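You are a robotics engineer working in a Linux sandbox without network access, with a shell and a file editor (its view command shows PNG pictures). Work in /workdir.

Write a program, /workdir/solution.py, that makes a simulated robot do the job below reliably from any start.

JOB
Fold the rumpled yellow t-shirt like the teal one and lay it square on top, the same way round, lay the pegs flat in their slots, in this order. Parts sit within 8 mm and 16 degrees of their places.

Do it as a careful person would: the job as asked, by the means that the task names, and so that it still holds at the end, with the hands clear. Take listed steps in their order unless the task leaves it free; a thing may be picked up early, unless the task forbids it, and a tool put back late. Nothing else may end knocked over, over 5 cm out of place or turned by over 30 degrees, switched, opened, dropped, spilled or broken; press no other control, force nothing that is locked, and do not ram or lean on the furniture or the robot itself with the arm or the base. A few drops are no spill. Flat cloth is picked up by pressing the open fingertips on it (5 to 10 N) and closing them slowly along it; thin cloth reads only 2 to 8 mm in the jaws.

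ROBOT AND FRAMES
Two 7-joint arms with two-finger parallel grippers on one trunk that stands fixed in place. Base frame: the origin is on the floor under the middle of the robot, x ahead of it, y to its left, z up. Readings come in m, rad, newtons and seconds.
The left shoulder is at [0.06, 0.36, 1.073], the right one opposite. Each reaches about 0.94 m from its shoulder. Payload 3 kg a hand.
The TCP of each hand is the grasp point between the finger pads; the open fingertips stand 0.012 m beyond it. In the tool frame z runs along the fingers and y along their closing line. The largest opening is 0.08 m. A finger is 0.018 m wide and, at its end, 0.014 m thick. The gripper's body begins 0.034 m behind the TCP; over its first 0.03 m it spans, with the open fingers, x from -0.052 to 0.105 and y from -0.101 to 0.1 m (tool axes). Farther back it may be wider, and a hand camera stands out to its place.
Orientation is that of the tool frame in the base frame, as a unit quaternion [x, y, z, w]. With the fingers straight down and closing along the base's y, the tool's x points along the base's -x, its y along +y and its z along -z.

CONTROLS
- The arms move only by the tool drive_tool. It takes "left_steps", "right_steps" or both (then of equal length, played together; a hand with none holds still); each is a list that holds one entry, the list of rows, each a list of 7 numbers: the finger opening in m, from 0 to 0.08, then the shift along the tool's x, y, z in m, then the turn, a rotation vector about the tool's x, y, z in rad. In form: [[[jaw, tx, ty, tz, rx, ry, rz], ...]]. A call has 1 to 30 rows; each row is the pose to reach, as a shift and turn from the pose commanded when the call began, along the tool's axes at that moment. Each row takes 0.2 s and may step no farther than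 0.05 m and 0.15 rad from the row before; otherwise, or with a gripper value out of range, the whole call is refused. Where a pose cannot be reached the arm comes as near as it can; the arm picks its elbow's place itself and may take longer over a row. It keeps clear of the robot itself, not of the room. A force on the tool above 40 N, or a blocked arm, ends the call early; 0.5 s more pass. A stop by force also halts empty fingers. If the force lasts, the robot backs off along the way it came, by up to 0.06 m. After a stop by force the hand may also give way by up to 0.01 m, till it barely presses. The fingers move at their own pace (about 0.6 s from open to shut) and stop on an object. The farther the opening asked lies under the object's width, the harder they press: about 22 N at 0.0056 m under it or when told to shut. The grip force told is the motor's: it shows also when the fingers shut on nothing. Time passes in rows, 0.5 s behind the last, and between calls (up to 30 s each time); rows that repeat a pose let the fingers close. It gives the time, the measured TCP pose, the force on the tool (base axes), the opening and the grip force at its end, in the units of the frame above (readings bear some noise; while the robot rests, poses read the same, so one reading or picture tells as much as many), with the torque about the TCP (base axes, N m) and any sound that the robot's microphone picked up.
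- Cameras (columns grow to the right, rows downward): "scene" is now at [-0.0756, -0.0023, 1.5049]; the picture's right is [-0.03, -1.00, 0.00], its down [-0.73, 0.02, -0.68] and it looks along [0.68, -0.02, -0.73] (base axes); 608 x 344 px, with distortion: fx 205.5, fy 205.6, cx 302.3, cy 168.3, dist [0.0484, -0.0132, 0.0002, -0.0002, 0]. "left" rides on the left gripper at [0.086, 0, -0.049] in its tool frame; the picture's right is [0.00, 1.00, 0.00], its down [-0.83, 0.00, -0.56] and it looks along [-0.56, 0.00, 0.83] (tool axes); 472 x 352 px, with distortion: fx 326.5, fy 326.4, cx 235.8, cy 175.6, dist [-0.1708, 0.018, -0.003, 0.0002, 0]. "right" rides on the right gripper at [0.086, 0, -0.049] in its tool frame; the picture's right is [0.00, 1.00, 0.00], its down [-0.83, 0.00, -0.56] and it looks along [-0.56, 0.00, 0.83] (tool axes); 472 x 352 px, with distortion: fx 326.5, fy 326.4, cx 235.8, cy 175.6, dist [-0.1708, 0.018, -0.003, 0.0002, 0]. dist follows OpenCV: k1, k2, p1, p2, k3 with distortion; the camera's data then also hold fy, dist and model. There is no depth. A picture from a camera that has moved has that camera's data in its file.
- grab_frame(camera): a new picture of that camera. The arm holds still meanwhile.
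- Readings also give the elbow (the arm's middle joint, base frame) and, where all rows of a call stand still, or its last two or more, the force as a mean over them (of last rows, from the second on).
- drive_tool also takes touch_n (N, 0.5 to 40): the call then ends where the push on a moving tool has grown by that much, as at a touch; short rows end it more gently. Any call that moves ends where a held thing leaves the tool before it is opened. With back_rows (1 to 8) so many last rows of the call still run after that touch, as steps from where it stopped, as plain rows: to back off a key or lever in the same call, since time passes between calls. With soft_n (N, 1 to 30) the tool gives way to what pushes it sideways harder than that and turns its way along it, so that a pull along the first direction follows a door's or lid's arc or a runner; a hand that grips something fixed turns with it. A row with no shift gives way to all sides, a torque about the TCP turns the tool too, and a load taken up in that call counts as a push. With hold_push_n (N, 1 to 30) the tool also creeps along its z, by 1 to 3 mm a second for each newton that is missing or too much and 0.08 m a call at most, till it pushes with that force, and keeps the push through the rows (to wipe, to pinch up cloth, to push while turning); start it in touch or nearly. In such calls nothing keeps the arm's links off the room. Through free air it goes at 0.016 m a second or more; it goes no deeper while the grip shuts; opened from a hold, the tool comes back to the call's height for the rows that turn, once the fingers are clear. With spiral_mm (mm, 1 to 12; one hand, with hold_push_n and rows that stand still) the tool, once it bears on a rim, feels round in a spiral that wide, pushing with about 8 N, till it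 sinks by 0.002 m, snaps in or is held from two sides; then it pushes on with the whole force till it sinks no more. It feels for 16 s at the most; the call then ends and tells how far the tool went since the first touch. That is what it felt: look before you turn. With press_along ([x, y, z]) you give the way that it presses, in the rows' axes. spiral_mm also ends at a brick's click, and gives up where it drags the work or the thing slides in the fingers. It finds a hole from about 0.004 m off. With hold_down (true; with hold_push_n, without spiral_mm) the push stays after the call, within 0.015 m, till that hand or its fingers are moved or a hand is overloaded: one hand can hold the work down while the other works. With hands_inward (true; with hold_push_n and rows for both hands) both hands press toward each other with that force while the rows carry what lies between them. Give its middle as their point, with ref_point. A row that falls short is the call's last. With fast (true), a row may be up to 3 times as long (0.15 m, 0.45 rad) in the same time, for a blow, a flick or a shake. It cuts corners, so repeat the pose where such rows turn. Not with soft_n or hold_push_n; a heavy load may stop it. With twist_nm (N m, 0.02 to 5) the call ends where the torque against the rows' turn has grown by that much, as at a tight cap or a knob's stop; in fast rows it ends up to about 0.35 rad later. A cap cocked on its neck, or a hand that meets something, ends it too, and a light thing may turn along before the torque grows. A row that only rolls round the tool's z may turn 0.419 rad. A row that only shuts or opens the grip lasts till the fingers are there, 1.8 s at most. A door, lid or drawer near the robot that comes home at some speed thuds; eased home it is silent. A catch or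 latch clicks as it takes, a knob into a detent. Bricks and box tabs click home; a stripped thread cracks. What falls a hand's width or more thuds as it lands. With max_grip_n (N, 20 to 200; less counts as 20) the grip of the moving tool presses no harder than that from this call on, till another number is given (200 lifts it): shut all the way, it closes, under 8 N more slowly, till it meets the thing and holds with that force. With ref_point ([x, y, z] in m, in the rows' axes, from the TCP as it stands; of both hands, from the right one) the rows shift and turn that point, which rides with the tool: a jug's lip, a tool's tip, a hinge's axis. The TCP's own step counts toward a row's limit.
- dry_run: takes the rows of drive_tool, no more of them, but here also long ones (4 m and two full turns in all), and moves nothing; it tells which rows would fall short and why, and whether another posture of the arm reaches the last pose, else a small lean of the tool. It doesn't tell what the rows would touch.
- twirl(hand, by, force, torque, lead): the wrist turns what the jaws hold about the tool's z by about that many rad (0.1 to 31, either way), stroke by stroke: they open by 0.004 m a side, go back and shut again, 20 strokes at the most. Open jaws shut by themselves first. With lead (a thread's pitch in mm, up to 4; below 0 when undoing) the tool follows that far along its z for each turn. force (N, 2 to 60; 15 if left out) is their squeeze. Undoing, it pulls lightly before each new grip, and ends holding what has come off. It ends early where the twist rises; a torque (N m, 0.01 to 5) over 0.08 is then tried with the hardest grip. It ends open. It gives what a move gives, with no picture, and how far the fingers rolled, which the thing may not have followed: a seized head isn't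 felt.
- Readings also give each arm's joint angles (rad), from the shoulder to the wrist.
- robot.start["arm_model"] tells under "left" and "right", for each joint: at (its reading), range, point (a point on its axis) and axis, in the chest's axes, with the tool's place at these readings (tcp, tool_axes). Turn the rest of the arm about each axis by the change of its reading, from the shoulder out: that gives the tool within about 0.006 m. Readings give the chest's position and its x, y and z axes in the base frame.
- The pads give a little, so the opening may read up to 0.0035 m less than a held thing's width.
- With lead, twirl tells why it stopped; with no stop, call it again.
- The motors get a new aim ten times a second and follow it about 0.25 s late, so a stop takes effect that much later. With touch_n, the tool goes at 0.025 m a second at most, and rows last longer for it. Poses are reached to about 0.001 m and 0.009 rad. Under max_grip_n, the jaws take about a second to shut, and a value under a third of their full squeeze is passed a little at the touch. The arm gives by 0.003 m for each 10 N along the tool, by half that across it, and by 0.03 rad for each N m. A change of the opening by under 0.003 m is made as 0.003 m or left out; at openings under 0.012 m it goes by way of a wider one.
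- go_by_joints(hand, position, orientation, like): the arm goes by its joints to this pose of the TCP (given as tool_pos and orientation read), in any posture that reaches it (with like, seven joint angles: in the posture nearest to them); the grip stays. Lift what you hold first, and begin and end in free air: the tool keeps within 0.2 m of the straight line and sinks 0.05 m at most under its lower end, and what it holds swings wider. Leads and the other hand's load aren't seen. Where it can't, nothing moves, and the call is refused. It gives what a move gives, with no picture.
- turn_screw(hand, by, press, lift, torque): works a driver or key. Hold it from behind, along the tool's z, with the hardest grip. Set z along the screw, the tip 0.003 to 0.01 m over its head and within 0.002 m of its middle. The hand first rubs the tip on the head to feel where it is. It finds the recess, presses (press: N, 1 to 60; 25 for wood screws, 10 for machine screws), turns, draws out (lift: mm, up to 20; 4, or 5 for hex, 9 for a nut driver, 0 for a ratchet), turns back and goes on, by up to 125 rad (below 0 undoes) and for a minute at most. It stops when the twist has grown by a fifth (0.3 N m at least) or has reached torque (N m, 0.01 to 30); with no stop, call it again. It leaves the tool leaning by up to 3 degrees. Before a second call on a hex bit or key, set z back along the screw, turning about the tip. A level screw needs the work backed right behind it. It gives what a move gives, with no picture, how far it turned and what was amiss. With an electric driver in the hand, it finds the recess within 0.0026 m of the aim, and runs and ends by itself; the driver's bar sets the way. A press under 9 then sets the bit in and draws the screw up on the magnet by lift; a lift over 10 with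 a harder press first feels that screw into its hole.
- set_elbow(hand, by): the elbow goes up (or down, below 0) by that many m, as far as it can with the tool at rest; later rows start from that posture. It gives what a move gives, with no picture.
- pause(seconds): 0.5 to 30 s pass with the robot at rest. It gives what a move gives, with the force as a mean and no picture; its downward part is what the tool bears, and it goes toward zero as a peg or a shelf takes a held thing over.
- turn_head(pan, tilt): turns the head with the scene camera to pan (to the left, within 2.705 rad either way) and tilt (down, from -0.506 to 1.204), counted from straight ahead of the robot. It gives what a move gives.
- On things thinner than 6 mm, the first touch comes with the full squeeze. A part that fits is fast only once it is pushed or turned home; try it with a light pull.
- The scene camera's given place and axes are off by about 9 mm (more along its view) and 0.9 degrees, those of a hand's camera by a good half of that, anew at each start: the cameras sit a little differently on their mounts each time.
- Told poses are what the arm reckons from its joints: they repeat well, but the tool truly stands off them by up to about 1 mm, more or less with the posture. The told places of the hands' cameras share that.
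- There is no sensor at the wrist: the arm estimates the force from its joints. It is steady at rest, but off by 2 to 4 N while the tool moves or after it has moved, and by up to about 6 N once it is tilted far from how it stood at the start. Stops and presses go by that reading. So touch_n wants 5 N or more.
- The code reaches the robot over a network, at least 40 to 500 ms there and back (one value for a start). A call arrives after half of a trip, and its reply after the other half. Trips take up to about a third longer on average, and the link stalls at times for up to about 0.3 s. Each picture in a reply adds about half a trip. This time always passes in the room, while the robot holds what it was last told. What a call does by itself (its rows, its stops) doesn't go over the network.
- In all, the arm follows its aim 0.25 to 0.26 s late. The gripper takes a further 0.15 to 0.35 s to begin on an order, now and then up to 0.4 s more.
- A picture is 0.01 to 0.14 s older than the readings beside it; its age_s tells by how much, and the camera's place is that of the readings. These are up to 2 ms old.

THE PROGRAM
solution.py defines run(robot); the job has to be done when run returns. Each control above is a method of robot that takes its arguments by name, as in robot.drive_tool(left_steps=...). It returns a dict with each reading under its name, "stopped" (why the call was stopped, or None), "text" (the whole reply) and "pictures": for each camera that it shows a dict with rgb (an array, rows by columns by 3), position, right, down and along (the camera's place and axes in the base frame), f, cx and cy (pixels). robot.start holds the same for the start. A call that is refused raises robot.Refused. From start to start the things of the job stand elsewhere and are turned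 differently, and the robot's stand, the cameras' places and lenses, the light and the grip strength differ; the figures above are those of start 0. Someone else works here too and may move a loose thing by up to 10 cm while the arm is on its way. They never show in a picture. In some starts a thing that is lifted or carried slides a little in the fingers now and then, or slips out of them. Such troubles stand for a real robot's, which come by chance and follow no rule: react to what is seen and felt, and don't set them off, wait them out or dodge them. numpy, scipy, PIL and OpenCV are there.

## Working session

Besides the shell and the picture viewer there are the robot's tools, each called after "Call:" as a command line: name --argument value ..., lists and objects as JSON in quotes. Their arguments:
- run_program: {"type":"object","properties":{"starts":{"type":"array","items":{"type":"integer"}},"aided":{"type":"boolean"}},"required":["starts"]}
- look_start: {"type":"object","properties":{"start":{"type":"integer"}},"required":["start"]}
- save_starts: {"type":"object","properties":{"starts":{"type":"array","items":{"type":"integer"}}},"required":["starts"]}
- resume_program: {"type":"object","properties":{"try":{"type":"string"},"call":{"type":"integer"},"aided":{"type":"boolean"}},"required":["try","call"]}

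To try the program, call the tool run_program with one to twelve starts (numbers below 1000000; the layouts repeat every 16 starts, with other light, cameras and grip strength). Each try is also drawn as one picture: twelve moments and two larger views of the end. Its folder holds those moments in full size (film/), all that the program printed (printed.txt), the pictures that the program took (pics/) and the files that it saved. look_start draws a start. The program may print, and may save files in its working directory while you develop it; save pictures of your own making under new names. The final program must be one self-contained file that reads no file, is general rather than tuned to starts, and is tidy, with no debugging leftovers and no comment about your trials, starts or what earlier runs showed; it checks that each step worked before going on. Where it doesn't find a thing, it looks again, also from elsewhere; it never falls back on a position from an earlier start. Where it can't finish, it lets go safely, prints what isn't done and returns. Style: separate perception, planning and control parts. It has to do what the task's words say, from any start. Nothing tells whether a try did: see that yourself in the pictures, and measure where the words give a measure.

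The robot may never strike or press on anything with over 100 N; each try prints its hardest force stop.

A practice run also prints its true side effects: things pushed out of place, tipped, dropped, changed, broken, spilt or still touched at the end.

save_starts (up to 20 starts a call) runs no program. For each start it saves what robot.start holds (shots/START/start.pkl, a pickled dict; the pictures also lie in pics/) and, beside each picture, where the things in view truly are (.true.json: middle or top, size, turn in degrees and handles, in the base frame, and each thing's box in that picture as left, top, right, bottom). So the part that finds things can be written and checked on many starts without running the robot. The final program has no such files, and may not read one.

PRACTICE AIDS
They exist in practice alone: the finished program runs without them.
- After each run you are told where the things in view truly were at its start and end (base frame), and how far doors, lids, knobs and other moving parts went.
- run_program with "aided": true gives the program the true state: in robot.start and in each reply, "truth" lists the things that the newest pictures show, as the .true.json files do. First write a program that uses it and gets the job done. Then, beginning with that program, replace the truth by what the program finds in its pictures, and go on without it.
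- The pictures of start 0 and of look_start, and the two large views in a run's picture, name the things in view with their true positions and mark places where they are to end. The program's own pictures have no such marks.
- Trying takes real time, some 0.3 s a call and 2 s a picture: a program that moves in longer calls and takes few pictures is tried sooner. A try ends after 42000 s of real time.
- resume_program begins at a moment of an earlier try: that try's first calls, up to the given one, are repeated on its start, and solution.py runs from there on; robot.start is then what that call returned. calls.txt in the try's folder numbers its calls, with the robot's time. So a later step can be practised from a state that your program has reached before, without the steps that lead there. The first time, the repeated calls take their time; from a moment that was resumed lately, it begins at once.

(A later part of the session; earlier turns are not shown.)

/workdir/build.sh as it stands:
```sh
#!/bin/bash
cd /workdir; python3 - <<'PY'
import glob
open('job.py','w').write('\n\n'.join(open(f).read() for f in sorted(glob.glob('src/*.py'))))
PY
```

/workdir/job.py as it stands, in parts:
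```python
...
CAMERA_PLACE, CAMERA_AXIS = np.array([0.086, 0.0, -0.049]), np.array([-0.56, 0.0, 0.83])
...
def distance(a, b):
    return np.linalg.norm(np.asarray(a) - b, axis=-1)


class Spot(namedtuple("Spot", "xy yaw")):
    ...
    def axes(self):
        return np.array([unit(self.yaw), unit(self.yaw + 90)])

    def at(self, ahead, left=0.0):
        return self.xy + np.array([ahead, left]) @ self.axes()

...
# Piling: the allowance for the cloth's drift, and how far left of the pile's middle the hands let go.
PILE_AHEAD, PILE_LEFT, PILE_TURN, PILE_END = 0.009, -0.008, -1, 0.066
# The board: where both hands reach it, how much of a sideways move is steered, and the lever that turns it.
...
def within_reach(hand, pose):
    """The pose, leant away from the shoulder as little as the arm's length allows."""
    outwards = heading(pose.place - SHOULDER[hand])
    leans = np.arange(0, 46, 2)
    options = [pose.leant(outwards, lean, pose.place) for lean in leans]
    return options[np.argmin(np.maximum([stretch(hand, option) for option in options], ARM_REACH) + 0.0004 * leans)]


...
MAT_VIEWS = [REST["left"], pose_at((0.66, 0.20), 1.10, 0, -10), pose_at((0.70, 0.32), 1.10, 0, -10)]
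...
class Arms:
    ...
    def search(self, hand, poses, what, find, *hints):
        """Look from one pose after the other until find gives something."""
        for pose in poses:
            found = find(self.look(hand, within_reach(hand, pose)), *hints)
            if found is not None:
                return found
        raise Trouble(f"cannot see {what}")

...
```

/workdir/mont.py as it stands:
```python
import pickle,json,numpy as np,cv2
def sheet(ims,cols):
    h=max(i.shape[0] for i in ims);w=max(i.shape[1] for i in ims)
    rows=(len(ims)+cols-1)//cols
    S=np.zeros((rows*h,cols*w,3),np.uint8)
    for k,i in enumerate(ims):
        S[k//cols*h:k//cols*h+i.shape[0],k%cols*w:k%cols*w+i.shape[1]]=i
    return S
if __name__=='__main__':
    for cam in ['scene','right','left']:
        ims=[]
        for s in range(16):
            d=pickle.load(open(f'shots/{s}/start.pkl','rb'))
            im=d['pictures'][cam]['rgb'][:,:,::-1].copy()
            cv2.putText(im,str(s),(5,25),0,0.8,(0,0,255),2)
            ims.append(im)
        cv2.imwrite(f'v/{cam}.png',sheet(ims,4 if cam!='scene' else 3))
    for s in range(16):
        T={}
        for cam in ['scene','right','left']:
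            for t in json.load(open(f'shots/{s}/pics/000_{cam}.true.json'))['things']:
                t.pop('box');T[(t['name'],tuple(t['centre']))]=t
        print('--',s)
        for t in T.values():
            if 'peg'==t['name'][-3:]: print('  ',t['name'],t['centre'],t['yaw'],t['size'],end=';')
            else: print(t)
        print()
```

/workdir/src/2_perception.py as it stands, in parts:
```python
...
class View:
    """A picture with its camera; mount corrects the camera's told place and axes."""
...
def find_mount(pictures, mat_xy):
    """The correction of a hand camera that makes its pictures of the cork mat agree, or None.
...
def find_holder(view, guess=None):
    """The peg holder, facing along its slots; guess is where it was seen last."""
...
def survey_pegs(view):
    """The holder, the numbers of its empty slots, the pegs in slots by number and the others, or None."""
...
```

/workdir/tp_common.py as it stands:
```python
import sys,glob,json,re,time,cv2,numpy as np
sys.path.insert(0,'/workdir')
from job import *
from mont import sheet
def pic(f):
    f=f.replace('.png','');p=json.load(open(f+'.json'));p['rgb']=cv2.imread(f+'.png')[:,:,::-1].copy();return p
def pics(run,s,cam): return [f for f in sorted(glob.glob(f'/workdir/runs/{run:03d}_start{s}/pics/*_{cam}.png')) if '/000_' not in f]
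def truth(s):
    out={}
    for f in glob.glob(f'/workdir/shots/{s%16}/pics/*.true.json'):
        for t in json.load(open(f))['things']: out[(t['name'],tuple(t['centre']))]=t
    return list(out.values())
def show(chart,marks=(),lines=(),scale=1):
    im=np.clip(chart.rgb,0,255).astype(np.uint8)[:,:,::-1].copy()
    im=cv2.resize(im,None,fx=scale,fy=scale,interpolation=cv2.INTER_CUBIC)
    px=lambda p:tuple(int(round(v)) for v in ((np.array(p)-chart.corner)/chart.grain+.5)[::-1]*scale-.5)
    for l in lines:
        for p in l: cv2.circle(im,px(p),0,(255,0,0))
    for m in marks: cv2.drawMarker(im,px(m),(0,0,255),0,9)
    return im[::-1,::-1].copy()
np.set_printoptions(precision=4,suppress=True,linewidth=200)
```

```bash
cd /workdir && sed -i 's/^PILE_AHEAD, PILE_LEFT, PILE_TURN, PILE_END = 0.009, /PILE_AHEAD, PILE_LEFT, PILE_TURN, PILE_END = 0.004, /' src/3_planning.py && ./build.sh && diff job.py v/job40.py; cp job.py solution.py && cp job.py v/job42.py && python3 -c "import solution"
```

```text
575c575
< PILE_AHEAD, PILE_LEFT, PILE_TURN, PILE_END = 0.004, -0.008, -1, 0.066
---
> PILE_AHEAD, PILE_LEFT, PILE_TURN, PILE_END = 0.009, -0.008, -1, 0.066
```

Call:
run_program --starts '[140,141,142,143,144,145,146,147,148,149,150,151]'

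```text
start 140: the program ran to its end; ended at 350 s after 185 calls; force stops 0; side effects: none; picture: runs/042_start140/film.png
truly, at the start (base frame, m): yellow t-shirt middle [0.821, -0.126, 0.772], its own corners (two of the hem, then the upper outer ends) [[0.742, -0.13, 0.741], [0.814, -0.122, 0.741], [0.87, -0.225, 0.741], [0.766, -0.049, 0.741]], the middle of its top edge [0.905, -0.149, 0.745], 21% lying open; peg holder middle [0.863, 0.295, 0.753], turned -90.0 degrees; red peg middle [0.746, 0.361, 0.754], turned -6.0 degrees; red peg middle [0.746, 0.295, 0.754], turned -176.0 degrees; red peg middle [0.746, 0.229, 0.754], turned 5.0 degrees; red peg middle [0.643, 0.335, 0.754], turned 169.0 degrees; red peg middle [0.643, 0.255, 0.754], turned -14.0 degrees
truly, at the end (base frame, m): yellow t-shirt middle [0.775, -0.49, 0.801], its own corners (two of the hem, then the upper outer ends) [[0.848, -0.496, 0.789], [0.834, -0.541, 0.804], [0.809, -0.458, 0.788], [0.805, -0.527, 0.801]], the middle of its top edge [0.895, -0.494, 0.789], 28% lying open; peg holder middle [0.861, 0.295, 0.753], turned -90.0 degrees; red peg middle [0.859, 0.364, 0.762], turned 0.0 degrees; red peg middle [0.86, 0.298, 0.762], turned -173.0 degrees; red peg middle [0.86, 0.225, 0.762], turned 0.0 degrees; red peg middle [0.86, 0.333, 0.762], turned -174.0 degrees; red peg middle [0.859, 0.261, 0.762], turned 2.0 degrees; cork mat middle [0.758, 0.295, 0.743], turned -90.0 degrees; folded teal t-shirt middle [0.79, -0.489, 0.777], turned -95.0 degrees; folded red t-shirt middle [0.788, -0.49, 0.756], turned -98.0 degrees; white laundry board middle [0.788, -0.485, 0.743], turned -96.0 degrees; hall door lever middle [0.588, -0.834, 1.021],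 turned to -0.0 degrees (shut 0.0, open 40.0)
truly, parts that move: hall door lever turns from 0 (shut) to 40 (open) degrees: -0 at the start, -0 to -0 on the way, -0 at the end

start 141: the program ran to its end; ended at 346 s after 185 calls; force stops 0; side effects: none; picture: runs/042_start141/film.png
truly, at the start (base frame, m): yellow t-shirt middle [0.821, -0.126, 0.772], its own corners (two of the hem, then the upper outer ends) [[0.742, -0.13, 0.741], [0.814, -0.122, 0.741], [0.87, -0.224, 0.741], [0.766, -0.049, 0.741]], the middle of its top edge [0.905, -0.148, 0.745], 21% lying open; peg holder middle [0.863, 0.295, 0.753], turned -90.0 degrees; red peg middle [0.746, 0.361, 0.754], turned -6.0 degrees; red peg middle [0.746, 0.295, 0.754], turned -176.0 degrees; red peg middle [0.746, 0.229, 0.754], turned 5.0 degrees; red peg middle [0.643, 0.335, 0.754], turned 169.0 degrees; red peg middle [0.643, 0.255, 0.754], turned -14.0 degrees; cork mat middle [0.758, 0.295, 0.743], turned -90.0 degrees
truly, at the end (base frame, m): yellow t-shirt middle [0.733, -0.504, 0.801], its own corners (two of the hem, then the upper outer ends) [[0.802, -0.5, 0.796], [0.802, -0.522, 0.8], [0.765, -0.459, 0.789], [0.738, -0.552, 0.806]], the middle of its top edge [0.857, -0.496, 0.789], 28% lying open; peg holder middle [0.861, 0.294, 0.753], turned -90.0 degrees; red peg middle [0.862, 0.366, 0.762], turned -6.0 degrees; red peg middle [0.86, 0.296, 0.762], turned 179.0 degrees; red peg middle [0.86, 0.225, 0.762], turned -1.0 degrees; red peg middle [0.861, 0.332, 0.762], turned -175.0 degrees; red peg middle [0.859, 0.261, 0.762], turned 1.0 degrees; cork mat middle [0.758, 0.295, 0.743], turned -90.0 degrees; folded teal t-shirt middle [0.746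, -0.497, 0.777], turned -91.0 degrees; folded red t-shirt middle [0.744, -0.495, 0.756], turned -93.0 degrees; white laundry board middle [0.743, -0.495, 0.743], turned -92.0 degrees

start 142: the program ran to its end; ended at 329 s after 186 calls; force stops 0; side effects: none; picture: runs/042_start142/film.png
truly, at the start (base frame, m): yellow t-shirt middle [0.821, -0.126, 0.772], its own corners (two of the hem, then the upper outer ends) [[0.742, -0.13, 0.741], [0.814, -0.122, 0.741], [0.87, -0.225, 0.741], [0.766, -0.049, 0.741]], the middle of its top edge [0.905, -0.149, 0.745], 21% lying open; peg holder middle [0.863, 0.295, 0.753], turned -90.0 degrees; red peg middle [0.746, 0.361, 0.754], turned -6.0 degrees; red peg middle [0.746, 0.295, 0.754], turned -176.0 degrees; red peg middle [0.746, 0.229, 0.754], turned 5.0 degrees; red peg middle [0.643, 0.335, 0.754], turned 169.0 degrees; red peg middle [0.643, 0.255, 0.754], turned -14.0 degrees
truly, at the end (base frame, m): yellow t-shirt middle [0.738, -0.441, 0.802], its own corners (two of the hem, then the upper outer ends) [[0.815, -0.434, 0.789], [0.819, -0.468, 0.799], [0.757, -0.404, 0.789], [0.767, -0.468, 0.802]], the middle of its top edge [0.858, -0.446, 0.789], 29% lying open; peg holder middle [0.859, 0.294, 0.753], turned -91.0 degrees; red peg middle [0.859, 0.363, 0.762], turned -1.0 degrees; red peg middle [0.858, 0.295, 0.762], turned -179.0 degrees; red peg middle [0.857, 0.225, 0.762], turned -2.0 degrees; red peg middle [0.858, 0.332, 0.762], turned -176.0 degrees; red peg middle [0.857, 0.26, 0.762], turned 1.0 degrees; cork mat middle [0.758, 0.295, 0.743], turned -90.0 degrees; folded teal t-shirt middle [0.752, -0.442, 0.777], turned -91.0 degrees; folded red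 t-shirt middle [0.75, -0.441, 0.756], turned -94.0 degrees; white laundry board middle [0.749, -0.439, 0.743], turned -92.0 degrees; hall door lever middle [0.588, -0.834, 1.021], turned to -0.0 degrees (shut 0.0, open 40.0)
truly, parts that move: hall door lever turns from 0 (shut) to 40 (open) degrees: -0 at the start, -0 to -0 on the way, -0 at the end

start 143: the program ran to its end; ended at 336 s after 195 calls; force stops 0; side effects: none; picture: runs/042_start143/film.png
truly, at the start (base frame, m): yellow t-shirt middle [0.821, -0.126, 0.772], its own corners (two of the hem, then the upper outer ends) [[0.742, -0.13, 0.741], [0.814, -0.122, 0.741], [0.87, -0.225, 0.741], [0.766, -0.049, 0.741]], the middle of its top edge [0.905, -0.149, 0.745], 21% lying open; peg holder middle [0.863, 0.295, 0.753], turned -90.0 degrees; red peg middle [0.746, 0.361, 0.754], turned -6.0 degrees; red peg middle [0.746, 0.295, 0.754], turned -176.0 degrees; red peg middle [0.746, 0.229, 0.754], turned 5.0 degrees; red peg middle [0.643, 0.335, 0.754], turned 169.0 degrees; red peg middle [0.643, 0.255, 0.754], turned -14.0 degrees; cork mat middle [0.758, 0.295, 0.743], turned -90.0 degrees
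truly, at the end (base frame, m): yellow t-shirt middle [0.722, -0.509, 0.801], its own corners (two of the hem, then the upper outer ends) [[0.798, -0.521, 0.789], [0.783, -0.556, 0.801], [0.764, -0.476, 0.788], [0.738, -0.56, 0.798]], the middle of its top edge [0.841, -0.534, 0.789], 28% lying open; peg holder middle [0.863, 0.293, 0.753], turned -90.0 degrees; red peg middle [0.863, 0.365, 0.762], turned -6.0 degrees; red peg middle [0.863, 0.294, 0.762], turned 180.0 degrees; red peg middle [0.862, 0.225, 0.762], turned -1.0 degrees; red peg middle [0.862, 0.332, 0.762], turned -176.0 degrees; red peg middle [0.862, 0.261, 0.762], turned 0.0 degrees; cork mat middle [0.758, 0.295, 0.743], turned -90.0 degrees; folded teal t-shirt middle [0.736, -0.506, 0.777], turned -105.0 degrees; folded red t-shirt middle [0.734, -0.504, 0.756], turned -108.0 degrees; white laundry board middle [0.734, -0.503, 0.743], turned -106.0 degrees; hall door lever middle [0.588, -0.834, 1.021], turned to -0.0 degrees (shut 0.0, open 40.0)
truly, parts that move: hall door lever turns from 0 (shut) to 40 (open) degrees: -0 at the start, -0 to -0 on the way, -0 at the end

start 144: the program ran to its end; ended at 360 s after 185 calls; force stops 0; side effects: none; picture: runs/042_start144/film.png
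truly, at the start (base frame, m): yellow t-shirt middle [0.821, -0.126, 0.772], its own corners (two of the hem, then the upper outer ends) [[0.742, -0.13, 0.741], [0.814, -0.122, 0.741], [0.87, -0.225, 0.741], [0.766, -0.049, 0.741]], the middle of its top edge [0.905, -0.149, 0.745], 21% lying open; peg holder middle [0.862, 0.3, 0.753], turned -92.0 degrees; red peg middle [0.747, 0.37, 0.754], turned -8.0 degrees; red peg middle [0.745, 0.304, 0.754], turned -178.0 degrees; red peg middle [0.743, 0.238, 0.754], turned 3.0 degrees; red peg middle [0.643, 0.347, 0.754], turned 167.0 degrees; red peg middle [0.64, 0.267, 0.754], turned -16.0 degrees; cork mat middle [0.757, 0.303, 0.743], turned -92.0 degrees
truly, at the end (base frame, m): yellow t-shirt middle [0.755, -0.501, 0.8], its own corners (two of the hem, then the upper outer ends) [[0.844, -0.489, 0.789], [0.821, -0.529, 0.789], [0.773, -0.467, 0.788], [0.769, -0.543, 0.803]], the middle of its top edge [0.876, -0.509, 0.789], 29% lying open; peg holder middle [0.859, 0.3, 0.753], turned -92.0 degrees; red peg middle [0.861, 0.372, 0.762], turned -8.0 degrees; red peg middle [0.859, 0.3, 0.762], turned 177.0 degrees; red peg middle [0.856, 0.232, 0.762], turned -1.0 degrees; red peg middle [0.859, 0.338, 0.762], turned -178.0 degrees; red peg middle [0.858, 0.27, 0.762], turned -8.0 degrees; cork mat middle [0.757, 0.303, 0.743], turned -92.0 degrees; folded teal t-shirt middle [0.771, -0.498, 0.777], turned -96.0 degrees; folded red t-shirt middle [0.769, -0.5, 0.756], turned -98.0 degrees; white laundry board middle [0.768, -0.495, 0.743], turned -97.0 degrees; hall door lever middle [0.588, -0.834, 1.021], turned to -0.0 degrees (shut 0.0, open 40.0)
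truly, parts that move: hall door lever turns from 0 (shut) to 40 (open) degrees: -0 at the start, -0 to -0 on the way, -0 at the end

start 145: the program ran to its end; ended at 311 s after 185 calls; force stops 0; side effects: none; picture: runs/042_start145/film.png
truly, at the start (base frame, m): yellow t-shirt middle [0.821, -0.126, 0.772], its own corners (two of the hem, then the upper outer ends) [[0.742, -0.13, 0.741], [0.814, -0.122, 0.741], [0.87, -0.224, 0.741], [0.766, -0.049, 0.741]], the middle of its top edge [0.905, -0.148, 0.745], 21% lying open; peg holder middle [0.864, 0.285, 0.753], turned -90.0 degrees; red peg middle [0.748, 0.352, 0.754], turned -6.0 degrees; red peg middle [0.747, 0.286, 0.754], turned -176.0 degrees; red peg middle [0.747, 0.22, 0.754], turned 5.0 degrees; red peg middle [0.644, 0.327, 0.754], turned 169.0 degrees; red peg middle [0.644, 0.247, 0.754], turned -14.0 degrees; cork mat middle [0.759, 0.286, 0.743], turned -90.0 degrees
truly, at the end (base frame, m): yellow t-shirt middle [0.738, -0.469, 0.802], its own corners (two of the hem, then the upper outer ends) [[0.811, -0.432, 0.793], [0.821, -0.473, 0.793], [0.76, -0.421, 0.788], [0.774, -0.493, 0.803]], the middle of its top edge [0.849, -0.432, 0.789], 29% lying open; peg holder middle [0.863, 0.285, 0.753], turned -90.0 degrees; red peg middle [0.862, 0.355, 0.762], turned -2.0 degrees; red peg middle [0.862, 0.288, 0.762], turned -174.0 degrees; red peg middle [0.862, 0.217, 0.762], turned -1.0 degrees; red peg middle [0.863, 0.32, 0.762], turned 179.0 degrees; red peg middle [0.863, 0.255, 0.762], turned -5.0 degrees; cork mat middle [0.759, 0.286, 0.743], turned -90.0 degrees; folded teal t-shirt middle [0.749, -0.465, 0.777], turned -75.0 degrees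; folded red t-shirt middle [0.747, -0.456, 0.756], turned -77.0 degrees; white laundry board middle [0.746, -0.463, 0.743], turned -75.0 degrees; hall door lever middle [0.589, -0.834, 1.021], turned to -0.0 degrees (shut 0.0, open 40.0)
truly, parts that move: hall door lever turns from 0 (shut) to 40 (open) degrees: -0 at the start, -0 to -0 on the way, -0 at the end

start 146: the program ran to its end; ended at 402 s after 195 calls; force stops 0; side effects: none; picture: runs/042_start146/film.png
truly, at the start (base frame, m): yellow t-shirt middle [0.821, -0.126, 0.772], its own corners (two of the hem, then the upper outer ends) [[0.742, -0.13, 0.741], [0.814, -0.122, 0.741], [0.87, -0.225, 0.741], [0.766, -0.049, 0.741]], the middle of its top edge [0.905, -0.149, 0.745], 21% lying open; peg holder middle [0.863, 0.295, 0.753], turned -90.0 degrees; red peg middle [0.746, 0.361, 0.754], turned -6.0 degrees; red peg middle [0.746, 0.295, 0.754], turned -176.0 degrees; red peg middle [0.746, 0.229, 0.754], turned 5.0 degrees; red peg middle [0.643, 0.335, 0.754], turned 169.0 degrees; red peg middle [0.643, 0.255, 0.754], turned -14.0 degrees; cork mat middle [0.758, 0.295, 0.743], turned -90.0 degrees
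truly, at the end (base frame, m): yellow t-shirt middle [0.709, -0.51, 0.8], its own corners (two of the hem, then the upper outer ends) [[0.782, -0.509, 0.797], [0.77, -0.539, 0.795], [0.731, -0.467, 0.788], [0.738, -0.554, 0.798]], the middle of its top edge [0.833, -0.509, 0.789], 29% lying open; peg holder middle [0.861, 0.294, 0.753], turned -90.0 degrees; red peg middle [0.859, 0.366, 0.762], turned -4.0 degrees; red peg middle [0.86, 0.294, 0.762], turned -179.0 degrees; red peg middle [0.86, 0.226, 0.762], turned 1.0 degrees; red peg middle [0.859, 0.331, 0.762], turned -178.0 degrees; red peg middle [0.861, 0.264, 0.762], turned -6.0 degrees; cork mat middle [0.758, 0.295, 0.743], turned -90.0 degrees; folded teal t-shirt middle [0.727, -0.508, 0.777], turned -92.0 degrees; folded red t-shirt middle [0.725, -0.507, 0.756], turned -94.0 degrees; white laundry board middle [0.724, -0.505, 0.743], turned -92.0 degrees; hall door lever middle [0.588, -0.834, 1.021], turned to -0.0 degrees (shut 0.0, open 40.0)
truly, parts that move: hall door lever turns from 0 (shut) to 40 (open) degrees: -0 at the start, -0 to -0 on the way, -0 at the end

start 147: the program ran to its end; ended at 368 s after 195 calls; force stops 0; side effects: none; picture: runs/042_start147/film.png
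truly, at the start (base frame, m): yellow t-shirt middle [0.821, -0.126, 0.772], its own corners (two of the hem, then the upper outer ends) [[0.742, -0.13, 0.741], [0.814, -0.122, 0.741], [0.87, -0.224, 0.741], [0.766, -0.049, 0.741]], the middle of its top edge [0.905, -0.148, 0.745], 21% lying open; peg holder middle [0.863, 0.295, 0.753], turned -90.0 degrees; red peg middle [0.746, 0.361, 0.754], turned -6.0 degrees; red peg middle [0.746, 0.295, 0.754], turned -176.0 degrees; red peg middle [0.746, 0.229, 0.754], turned 5.0 degrees; red peg middle [0.643, 0.335, 0.754], turned 169.0 degrees; red peg middle [0.643, 0.255, 0.754], turned -14.0 degrees; cork mat middle [0.758, 0.295, 0.743], turned -90.0 degrees
truly, at the end (base frame, m): yellow t-shirt middle [0.708, -0.429, 0.801], its own corners (two of the hem, then the upper outer ends) [[0.78, -0.419, 0.789], [0.776, -0.425, 0.797], [0.723, -0.375, 0.789], [0.707, -0.454, 0.805]], the middle of its top edge [0.832, -0.442, 0.789], 28% lying open; peg holder middle [0.861, 0.295, 0.753], turned -90.0 degrees; red peg middle [0.859, 0.365, 0.762], turned -1.0 degrees; red peg middle [0.86, 0.296, 0.762], turned -178.0 degrees; red peg middle [0.86, 0.226, 0.762], turned 1.0 degrees; red peg middle [0.859, 0.333, 0.762], turned -175.0 degrees; red peg middle [0.86, 0.261, 0.762], turned 1.0 degrees; cork mat middle [0.758, 0.295, 0.743], turned -90.0 degrees; folded teal t-shirt middle [0.727, -0.428, 0.777], turned -89.0 degrees; folded red t-shirt middle [0.725, -0.425, 0.756], turned -92.0 degrees; white laundry board middle [0.724, -0.425, 0.743], turned -90.0 degrees; hall door lever middle [0.589, -0.834, 1.021], turned to -0.0 degrees (shut 0.0, open 40.0)
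truly, parts that move: hall door lever turns from 0 (shut) to 40 (open) degrees: -0 at the start, -0 to -0 on the way, -0 at the end

start 148: the program ran to its end; ended at 324 s after 186 calls; force stops 0; side effects: none; picture: runs/042_start148/film.png
truly, at the start (base frame, m): yellow t-shirt middle [0.821, -0.126, 0.772], its own corners (two of the hem, then the upper outer ends) [[0.742, -0.13, 0.741], [0.814, -0.122, 0.741], [0.87, -0.225, 0.741], [0.766, -0.049, 0.741]], the middle of its top edge [0.905, -0.149, 0.745], 21% lying open; peg holder middle [0.863, 0.295, 0.753], turned -90.0 degrees; red peg middle [0.746, 0.361, 0.754], turned -6.0 degrees; red peg middle [0.746, 0.295, 0.754], turned -176.0 degrees; red peg middle [0.746, 0.229, 0.754], turned 5.0 degrees; red peg middle [0.643, 0.335, 0.754], turned 169.0 degrees; red peg middle [0.643, 0.255, 0.754], turned -14.0 degrees
truly, at the end (base frame, m): yellow t-shirt middle [0.744, -0.511, 0.801], its own corners (two of the hem, then the upper outer ends) [[0.827, -0.489, 0.789], [0.814, -0.543, 0.801], [0.769, -0.468, 0.789], [0.766, -0.552, 0.802]], the middle of its top edge [0.863, -0.507, 0.789], 28% lying open; peg holder middle [0.862, 0.294, 0.753], turned -90.0 degrees; red peg middle [0.861, 0.363, 0.762], turned 0.0 degrees; red peg middle [0.861, 0.295, 0.762], turned 180.0 degrees; red peg middle [0.861, 0.226, 0.762], turned 0.0 degrees; red peg middle [0.861, 0.33, 0.762], turned -179.0 degrees; red peg middle [0.861, 0.261, 0.762], turned 1.0 degrees; cork mat middle [0.758, 0.295, 0.743], turned -90.0 degrees; folded teal t-shirt middle [0.755, -0.507, 0.777], turned -90.0 degrees; folded red t-shirt middle [0.753, -0.505, 0.756], turned -93.0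 degrees; white laundry board middle [0.752, -0.504, 0.743], turned -91.0 degrees; hall door lever middle [0.588, -0.834, 1.021], turned to -0.0 degrees (shut 0.0, open 40.0)
truly, parts that move: hall door lever turns from 0 (shut) to 40 (open) degrees: -0 at the start, -0 to -0 on the way, -0 at the end

start 149: the program ran to its end; ended at 346 s after 212 calls; force stops 0; side effects: none; picture: runs/042_start149/film.png
truly, at the start (base frame, m): yellow t-shirt middle [0.821, -0.126, 0.772], its own corners (two of the hem, then the upper outer ends) [[0.742, -0.13, 0.741], [0.814, -0.122, 0.741], [0.87, -0.225, 0.741], [0.766, -0.049, 0.741]], the middle of its top edge [0.905, -0.149, 0.745], 21% lying open; peg holder middle [0.863, 0.29, 0.753], turned -90.0 degrees; red peg middle [0.747, 0.356, 0.754], turned -6.0 degrees; red peg middle [0.746, 0.29, 0.754], turned -176.0 degrees; red peg middle [0.746, 0.224, 0.754], turned 5.0 degrees; red peg middle [0.643, 0.33, 0.754], turned 169.0 degrees; red peg middle [0.643, 0.25, 0.754], turned -14.0 degrees
truly, at the end (base frame, m): yellow t-shirt middle [0.76, -0.448, 0.801], its own corners (two of the hem, then the upper outer ends) [[0.834, -0.445, 0.792], [0.832, -0.481, 0.801], [0.792, -0.403, 0.788], [0.775, -0.486, 0.806]], the middle of its top edge [0.881, -0.439, 0.789], 29% lying open; peg holder middle [0.859, 0.288, 0.753], turned -91.0 degrees; red peg middle [0.86, 0.357, 0.762], turned -1.0 degrees; red peg middle [0.856, 0.22, 0.762], turned 178.0 degrees; red peg middle [0.858, 0.29, 0.762], turned -1.0 degrees; red peg middle [0.856, 0.255, 0.762], turned 178.0 degrees; red peg middle [0.859, 0.326, 0.762], turned -7.0 degrees; cork mat middle [0.758, 0.29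, 0.743], turned -90.0 degrees; folded teal t-shirt middle [0.772, -0.444, 0.777], turned -89.0 degrees; folded red t-shirt middle [0.771, -0.441, 0.756], turned -92.0 degrees; white laundry board middle [0.769, -0.441, 0.743], turned -90.0 degrees; hall door lever middle [0.588, -0.834, 1.021], turned to -0.0 degrees (shut 0.0, open 40.0)
truly, parts that move: hall door lever turns from 0 (shut) to 40 (open) degrees: -0 at the start, -0 to -0 on the way, -0 at the end

start 150: the program ran to its end; ended at 323 s after 186 calls; force stops 0; side effects: none; picture: runs/042_start150/film.png
truly, at the start (base frame, m): yellow t-shirt middle [0.821, -0.126, 0.772], its own corners (two of the hem, then the upper outer ends) [[0.742, -0.13, 0.741], [0.814, -0.122, 0.741], [0.87, -0.224, 0.741], [0.766, -0.049, 0.741]], the middle of its top edge [0.905, -0.148, 0.745], 21% lying open; peg holder middle [0.861, 0.264, 0.753], turned -92.0 degrees; red peg middle [0.746, 0.333, 0.754], turned -8.0 degrees; red peg middle [0.745, 0.267, 0.754], turned -178.0 degrees; red peg middle [0.743, 0.201, 0.754], turned 3.0 degrees; red peg middle [0.643, 0.31, 0.754], turned 167.0 degrees; red peg middle [0.64, 0.23, 0.754], turned -16.0 degrees; cork mat middle [0.757, 0.267, 0.743], turned -92.0 degrees
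truly, at the end (base frame, m): yellow t-shirt middle [0.721, -0.48, 0.801], its own corners (two of the hem, then the upper outer ends) [[0.793, -0.445, 0.789], [0.788, -0.487, 0.795], [0.744, -0.435, 0.789], [0.743, -0.518, 0.804]], the middle of its top edge [0.841, -0.454, 0.789], 28% lying open; peg holder middle [0.859, 0.263, 0.753], turned -93.0 degrees; red peg middle [0.862, 0.335, 0.762], turned -9.0 degrees; red peg middle [0.858, 0.264, 0.762], turned 178.0 degrees; red peg middle [0.853, 0.195, 0.762], turned -3.0 degrees; red peg middle [0.86, 0.298, 0.762], turned 176.0 degrees; red peg middle [0.856, 0.23, 0.762], turned -2.0 degrees; cork mat middle [0.757, 0.267, 0.743], turned -92.0 degrees; folded teal t-shirt middle [0.733, -0.475, 0.777], turned -82.0 degrees; folded red t-shirt middle [0.733, -0.467, 0.756], turned -85.0 degrees; white laundry board middle [0.729, -0.472, 0.743], turned -83.0 degrees; hall door lever middle [0.589, -0.834, 1.021], turned to -0.0 degrees (shut 0.0, open 40.0)
truly, parts that move: hall door lever turns from 0 (shut) to 40 (open) degrees: -0 at the start, -0 to -0 on the way, -0 at the end

start 151: the program ran to its end; ended at 350 s after 185 calls; force stops 0; side effects: none; picture: runs/042_start151/film.png
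truly, at the start (base frame, m): yellow t-shirt middle [0.821, -0.126, 0.772], its own corners (two of the hem, then the upper outer ends) [[0.742, -0.13, 0.741], [0.814, -0.122, 0.741], [0.87, -0.224, 0.741], [0.766, -0.049, 0.741]], the middle of its top edge [0.905, -0.148, 0.745], 21% lying open; peg holder middle [0.863, 0.295, 0.753], turned -90.0 degrees; red peg middle [0.746, 0.361, 0.754], turned -6.0 degrees; red peg middle [0.746, 0.295, 0.754], turned -176.0 degrees; red peg middle [0.746, 0.229, 0.754], turned 5.0 degrees; red peg middle [0.643, 0.335, 0.754], turned 169.0 degrees; red peg middle [0.643, 0.255, 0.754], turned -14.0 degrees
truly, at the end (base frame, m): yellow t-shirt middle [0.748, -0.456, 0.8], its own corners (two of the hem, then the upper outer ends) [[0.824, -0.437, 0.789], [0.813, -0.46, 0.794], [0.76, -0.416, 0.788], [0.78, -0.504, 0.798]], the middle of its top edge [0.868, -0.43, 0.789], 29% lying open; peg holder middle [0.862, 0.294, 0.753], turned -91.0 degrees; red peg middle [0.861, 0.364, 0.762], turned 0.0 degrees; red peg middle [0.861, 0.295, 0.762], turned 180.0 degrees; red peg middle [0.86, 0.226, 0.762], turned 0.0 degrees; red peg middle [0.861, 0.332, 0.762], turned -178.0 degrees; red peg middle [0.86, 0.26, 0.762], turned -2.0 degrees; cork mat middle [0.758, 0.295, 0.743], turned -90.0 degrees; folded teal t-shirt middle [0.764, -0.448, 0.777], turned -81.0 degrees; folded red t-shirt middle [0.764, -0.44, 0.756], turned -84.0 degrees; white laundry board middle [0.761, -0.446, 0.743], turned -83.0 degrees
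truly, parts that move: hall door lever turns from 0 (shut) to 40 (open) degrees: -0 at the start, -0 to -0 on the way, -0 at the end
```

```bash
cd /workdir; S="140 141 142 143 144 145 146 147 148 149 150 151"; for s in $S; do echo "$s: $(cat runs/042_start$s/printed.txt)"; done; python3 tp_tip.py 42 $S; python3 tp_width.py 42 $S; python3 tp_final.py 42 $S; cmp solution.py runs/042_start140/solution.py && echo same
```

```text
140: 
141: 
142: 
143: 
144: 
145: 
146: 
147: 
148: 
149: 
150: 
151: 
140 left collar point z 0.788 ahead 122 (apparent 101) teal far edge 110
141 left collar point z 0.785 ahead 131 (apparent 105) teal far edge 110
142 left collar point z 0.799 ahead 113 (apparent 101) teal far edge 110
143 left collar point z 0.783 ahead 130 (apparent 104) teal far edge 110
144 left collar point z 0.806 ahead 110 (apparent 105) teal far edge 110
145 left collar point z 0.786 ahead 120 (apparent 97) teal far edge 110
146 left collar point z 0.800 ahead 112 (apparent 101) teal far edge 110
147 left collar point z 0.782 ahead 127 (apparent 100) teal far edge 110
148 left collar point z 0.784 ahead 124 (apparent 100) teal far edge 110
149 left collar point z 0.788 ahead 118 (apparent 97) teal far edge 110
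150 left collar point z 0.793 ahead 124 (apparent 106) teal far edge 110
151 left collar point z 0.796 ahead 117 (apparent 102) teal far edge 110
140 teal 179 (-89,90) | teal 179 (-91,88) | yel 194 190 186 (-93,97) | yel 189 185 181 (-92,92)
141 teal 181 (-89,91) | teal 181 (-88,93) | yel 187 183 179 (-96,87) | yel 187 183 178 (-94,89)
142 teal 181 (-90,91) | teal 182 (-84,98) | yel 194 189 185 (-93,97) | yel 194 190 185 (-87,104)
143 teal 181 (-90,91) | teal 179 (-91,88) | yel 190 186 182 (-96,90) | yel 186 182 178 (-96,86)
144 teal 179 (-89,90) | teal 187 (-90,97) | yel 195 190 187 (-96,94) | yel 201 197 191 (-97,100)
145 teal 180 (-89,91) | teal 185 (-91,94) | yel 194 190 186 (-95,95) | yel 198 193 189 (-95,98)
146 teal 180 (-90,90) | teal 183 (-89,94) | yel 196 192 187 (-96,96) | yel 197 192 188 (-95,98)
147 teal 181 (-89,91) | teal 178 (-90,87) | yel 191 187 183 (-92,95) | yel 189 185 181 (-92,94)
148 teal 179 (-89,90) | teal 181 (-88,93) | yel 187 183 179 (-92,91) | yel 187 182 178 (-90,92)
149 teal 181 (-90,91) | teal 181 (-89,92) | yel 188 184 179 (-92,91) | yel 189 185 181 (-93,92)
150 teal 179 (-89,90) | teal 178 (-91,88) | yel 192 187 183 (-94,93) | yel 188 183 179 (-95,89)
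151 teal 181 (-90,91) | teal 181 (-85,96) | yel 195 191 187 (-97,94) | yel 193 188 184 (-92,97)
140 edge gaps near,right,far,left [-8. -4.  5.  7.] size [[229. 189.]] [[216. 178.]] turn 0.8
141 edge gaps near,right,far,left [-3. -6.  8. -3.] size [[228. 182.]] [[217. 179.]] turn -1.8
142 edge gaps near,right,far,left [-3. -3. -0.  6.] size [[220. 189.]] [[218. 180.]] turn -1.8
143 edge gaps near,right,far,left [-8. -7.  2. -1.] size [[227. 185.]] [[217. 180.]] turn -0.8
144 edge gaps near,right,far,left [-12.  -7.   1.   4.] size [[230. 190.]] [[217. 179.]] turn -1.2
145 edge gaps near,right,far,left [-5. -5. -1.  5.] size [[220. 189.]] [[216. 179.]] turn -0.3
146 edge gaps near,right,far,left [-10.  -7.   1.   5.] size [[227. 191.]] [[216. 179.]] turn -1.3
147 edge gaps near,right,far,left [-13.  -3.   0.   4.] size [[230. 186.]] [[216. 179.]] turn -3.6
148 edge gaps near,right,far,left [-3. -3.  5.  2.] size [[225. 183.]] [[217. 178.]] turn -0.3
149 edge gaps near,right,far,left [-4. -2. -2.  1.] size [[219. 183.]] [[217. 179.]] turn -1.5
150 edge gaps near,right,far,left [-4. -5.  7.  3.] size [[227. 186.]] [[216. 178.]] turn -1.0
151 edge gaps near,right,far,left [-11.  -7.   1.   3.] size [[229. 190.]] [[217. 179.]] turn -1.2
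sameTraceback (most recent call last):
  File "/workdir/tp_tip.py", line 24, in <module>
    cv2.imwrite('v/a.png',sheet(ims,4))
                          ~~~~~^^^^^^^
  File "/workdir/mont.py", line 3, in sheet
    h=max(i.shape[0] for i in ims);w=max(i.shape[1] for i in ims)
ValueError: max() iterable argument is empty
```

View /workdir/v/a.png

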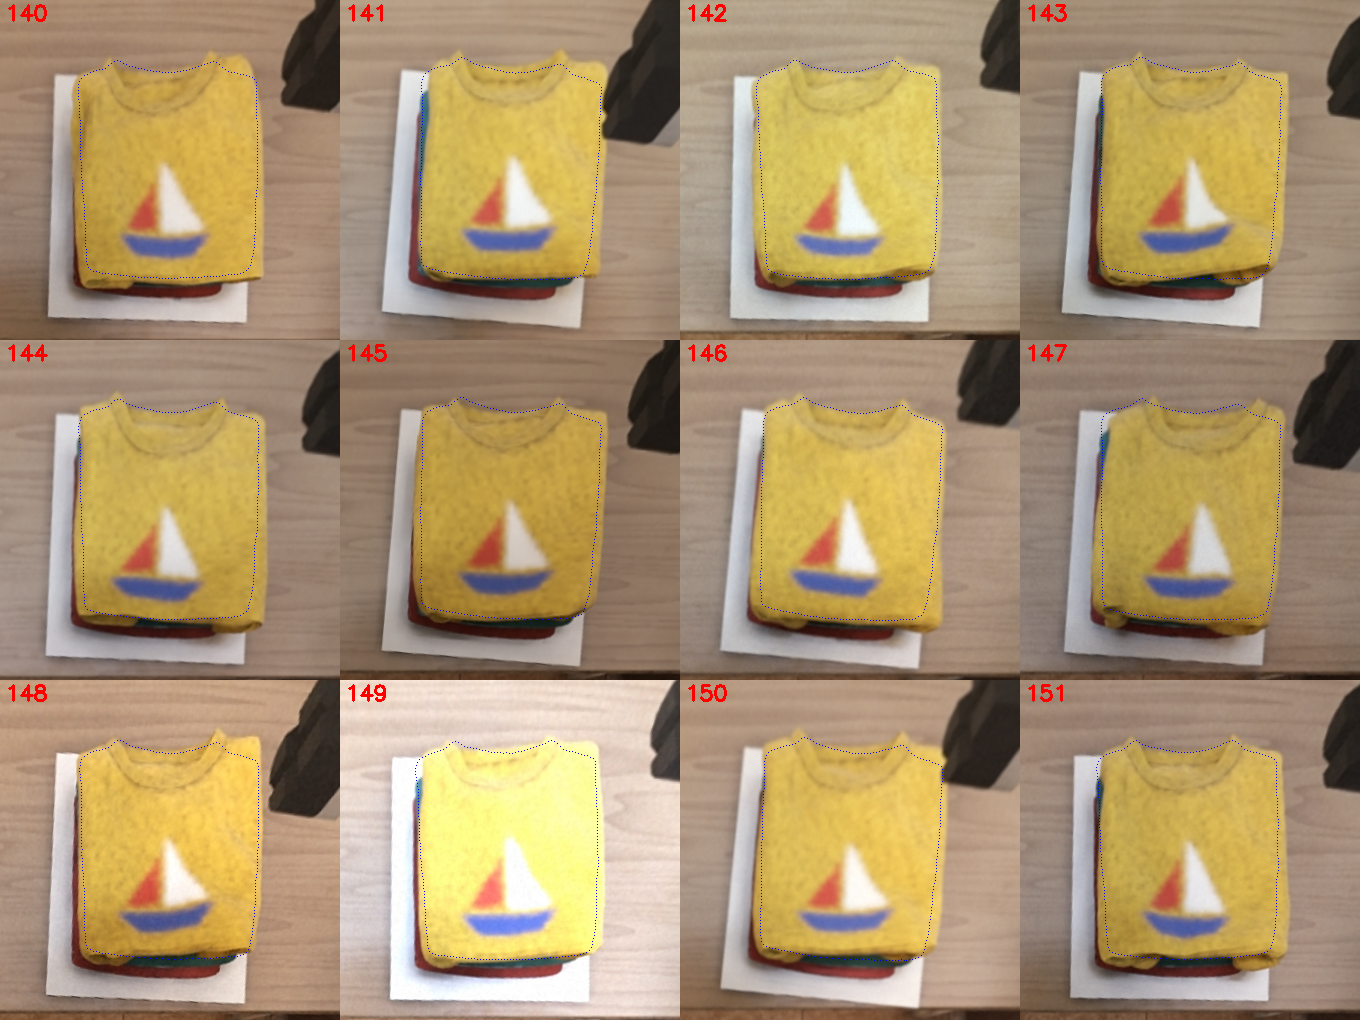

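View /workdir/v/b.png

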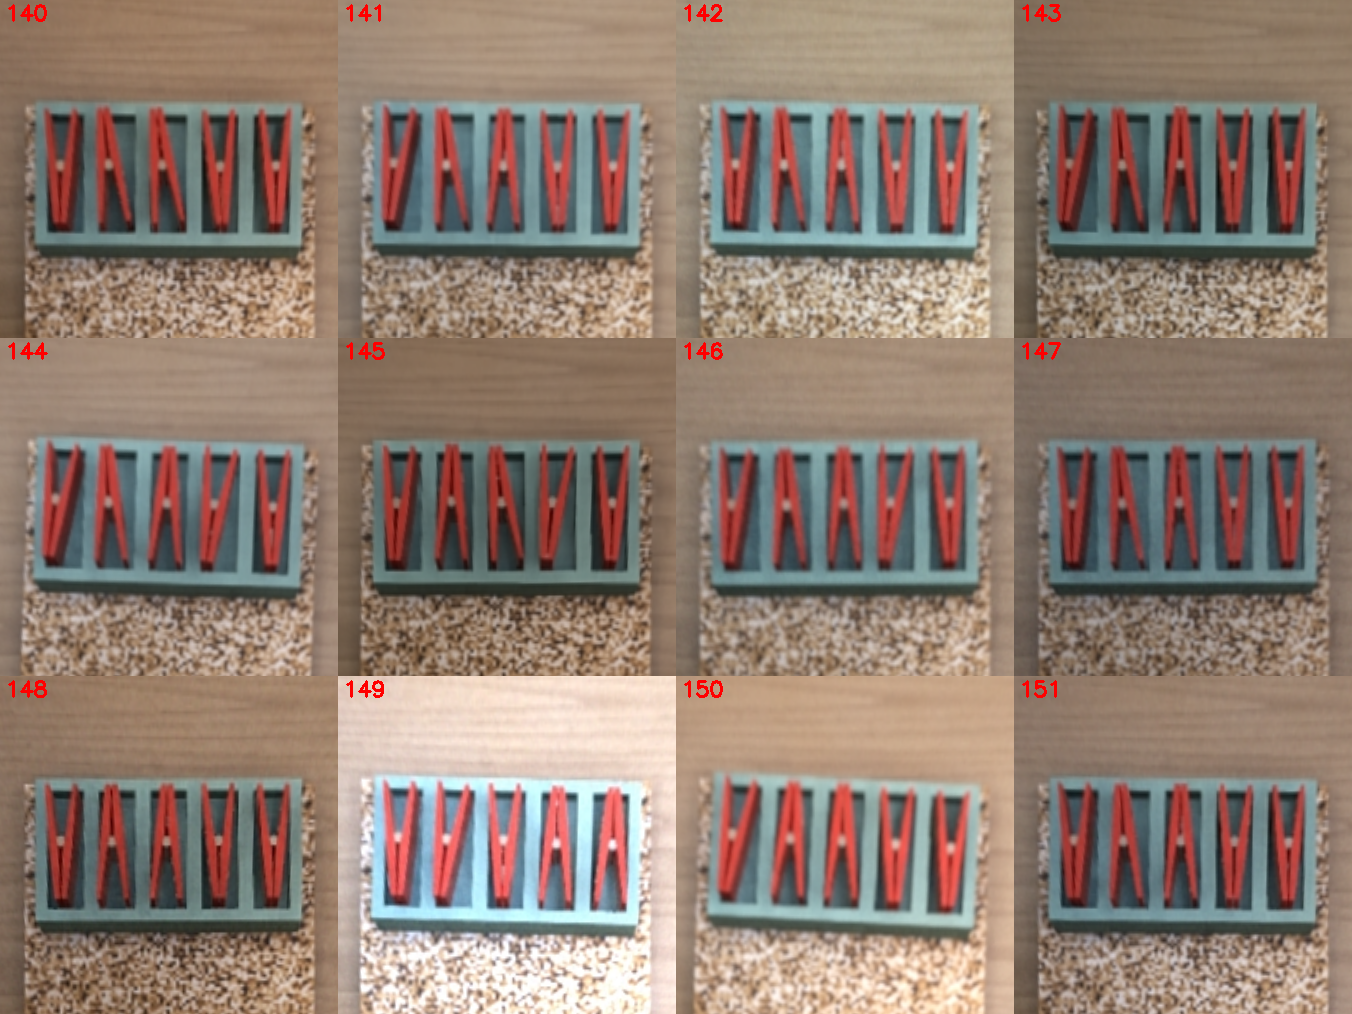

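```bash
cd /workdir && head -5 runs/042_start149/calls.txt | cut -c1-300; head -c 1200 runs/042_start149/log.txt; cat sl.sh lg.sh
```

```text
1 2.9 s drive_tool
2 4.8 s drive_tool
3 4.8 s grab_frame
4 6.3 s drive_tool
5 6.3 s grab_frame
#!/bin/bash
# short log of the shirt part
sed '/lay_pegs/,$d' runs/$1/log.txt | grep -v "^[0-9]* pic\|find_holder" | sed 's/stopped in row [0-9]* (\(left\|right\) hand): the force on the tool/STOP/; s/fold_shirt>//; s/fold_in_half>//; s/lay_on_pile>//' | cut -c1-${2:-150}
#!/bin/bash
sed 's/F\[[^]]*\]//g; s/.press_along[^}]*//; s/; the commanded pose is now the measured one//; s/(the readings are from after the stop)//; s/err //g; s/  */ /g; s/ rows [0-9]*s//' "$@"head: cannot open 'runs/042_start149/log.txt' for reading: No such file or directory
```

```bash
cd /workdir && for s in 140 142 143 146 147 148 149 150; do echo -n "$s: "; python3 - <<E
import glob,re
F={int(re.search(r'/(\d+)_',f).group(1)):f for f in glob.glob('runs/042_start$s/pics/*.png')}
print(''.join('L' if 'left' in F[k] else 'R' if 'right' in F[k] else 's' for k in sorted(F) if k), len(F))
E
done; cat > tp_seq.py <<'E'
from tp_common import *
run=int(sys.argv[1])
for s in map(int,sys.argv[2:]):
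    F=pics(run,s,'left');L=[pic(f) for f in F]
    m=find_mount(L[1:5],find_holder(View(L[0])).at(-.15))
    P=within_reach('left',MAT_VIEWS[0]);cam=P.place+P.axes@CAMERA_PLACE
    print(s)
    for f,p in zip(F,L):
        if distance(p['position'],cam)<.01:
            sv=survey_pegs(View(p,m))
            print('  ',f[-12:-9],sv and ('seated',sorted(map(int,sv.seated)),'loose',[(*map(float,q.spot.xy.round(3)),round(q.spot.yaw),q.floor) for q in sv.loose]))
E
python3 tp_seq.py 42 143 146 147 149
```

```text
140: L 1
142: L 1
143: L 1
146: L 1
147: L 1
148: L 1
149: L 1
150: L 1
143
   003 ('seated', [], 'loose', [(0.746, 0.36, -6, 0.746), (0.643, 0.335, -11, 0.746), (0.747, 0.294, 3, 0.746), (0.643, 0.254, -13, 0.746), (0.746, 0.228, 6, 0.746)])
   108 ('seated', [], 'loose', [(0.747, 0.36, -5, 0.746), (0.643, 0.335, -11, 0.746), (0.747, 0.294, 3, 0.746), (0.643, 0.254, -14, 0.746), (0.746, 0.228, 6, 0.746)])
   126 ('seated', [0], 'loose', [(0.643, 0.335, -11, 0.746), (0.747, 0.294, 3, 0.746), (0.643, 0.254, -14, 0.746), (0.746, 0.228, 6, 0.746)])
   148 ('seated', [0, 1], 'loose', [(0.747, 0.294, 3, 0.746), (0.643, 0.254, -13, 0.746), (0.746, 0.228, 6, 0.746)])
   163 ('seated', [0, 1], 'loose', [(0.745, 0.292, 2, 0.746), (0.643, 0.254, -14, 0.746), (0.747, 0.228, 6, 0.746)])
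   180 ('seated', [0, 1, 2], 'loose', [(0.643, 0.254, -14, 0.746), (0.746, 0.227, 6, 0.746)])
   201 ('seated', [0, 1, 2, 3], 'loose', [(0.747, 0.228, 5, 0.746)])
   223 ('seated', [0, 1, 2, 3, 4], 'loose', [])
146
   003 ('seated', [], 'loose', [(0.745, 0.362, -6, 0.746), (0.643, 0.336, -11, 0.746), (0.746, 0.295, 3, 0.746), (0.642, 0.255, -14, 0.746), (0.745, 0.229, 7, 0.746)])
   112 ('seated', [], 'loose', [(0.745, 0.362, -7, 0.746), (0.643, 0.336, -11, 0.746), (0.746, 0.295, 3, 0.746), (0.642, 0.255, -14, 0.746), (0.745, 0.229, 6, 0.746)])
   130 ('seated', [0], 'loose', [(0.643, 0.336, -11, 0.746), (0.746, 0.295, 3, 0.746), (0.642, 0.255, -14, 0.746), (0.745, 0.229, 6, 0.746)])
   152 ('seated', [0, 1], 'loose', [(0.746, 0.295, 3, 0.746), (0.642, 0.256, -14, 0.746), (0.745, 0.229, 6, 0.746)])
   174 ('seated', [0, 1, 2], 'loose', [(0.642, 0.255, -14, 0.746), (0.745, 0.229, 5, 0.746)])
   188 ('seated', [0, 1, 2], 'loose', [(0.653, 0.313, 2, 0.746), (0.745, 0.228, 6, 0.746)])
   205 ('seated', [0, 1, 2, 3], 'loose', [(0.745, 0.229, 6, 0.746)])
   227 ('seated', [0, 1, 2, 3, 4], 'loose', [])
147
   003 ('seated', [], 'loose', [(0.745, 0.362, -6, 0.746), (0.642, 0.336, -11, 0.746), (0.746, 0.295, 3, 0.746), (0.642, 0.255, -14, 0.746), (0.745, 0.228, 6, 0.746)])
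   123 ('seated', [], 'loose', [(0.745, 0.362, -6, 0.746), (0.642, 0.336, -11, 0.746), (0.745, 0.295, 3, 0.746), (0.641, 0.255, -14, 0.746), (0.745, 0.229, 6, 0.746)])
   141 ('seated', [0], 'loose', [(0.642, 0.336, -11, 0.746), (0.746, 0.295, 4, 0.746), (0.642, 0.255, -14, 0.746), (0.745, 0.229, 7, 0.746)])
   163 ('seated', [0, 1], 'loose', [(0.746, 0.295, 3, 0.746), (0.641, 0.255, -14, 0.746), (0.745, 0.228, 6, 0.746)])
   184 ('seated', [0, 1, 2], 'loose', [(0.641, 0.255, -14, 0.746), (0.745, 0.228, 6, 0.746)])
   206 ('seated', [0, 1, 2, 3], 'loose', [(0.745, 0.229, 6, 0.746)])
   227 ('seated', [0, 1, 2, 3, 4], 'loose', [])
149
   003 ('seated', [], 'loose', [(0.747, 0.356, -7, 0.746), (0.644, 0.331, -11, 0.746), (0.747, 0.289, 3, 0.746), (0.746, 0.225, 12, 0.746)])
   109 ('seated', [], 'loose', [(0.746, 0.356, -6, 0.746), (0.644, 0.331, -11, 0.746), (0.747, 0.29, 2, 0.746), (0.644, 0.254, -6, 0.746), (0.746, 0.223, 6, 0.746)])
   127 ('seated', [0], 'loose', [(0.644, 0.331, -11, 0.746), (0.747, 0.29, 3, 0.746), (0.644, 0.254, -6, 0.746), (0.745, 0.223, 6, 0.746)])
   143 ('seated', [0], 'loose', [(0.748, 0.326, -2, 0.746), (0.748, 0.289, 3, 0.746), (0.644, 0.254, -6, 0.746), (0.746, 0.223, 6, 0.746)])
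   161 ('seated', [0, 1], 'loose', [(0.748, 0.326, -1, 0.746), (0.747, 0.289, 2, 0.746), (0.746, 0.223, 6, 0.746)])
   176 ('seated', [0, 1], 'loose', [(0.748, 0.325, -1, 0.746), (0.747, 0.289, 2, 0.746), (0.763, 0.223, 3, 0.746)])
   193 ('seated', [0, 1, 2], 'loose', [(0.748, 0.325, -2, 0.746), (0.747, 0.29, 3, 0.746)])
   204 ('seated', [0, 1, 2], 'loose', [(0.748, 0.326, -1, 0.746), (0.707, 0.289, 3, 0.746)])
   221 ('seated', [0, 1, 2, 3], 'loose', [(0.707, 0.289, 3, 0.746)])
   242 ('seated', [0, 1, 2, 3, 4], 'loose', [])
```

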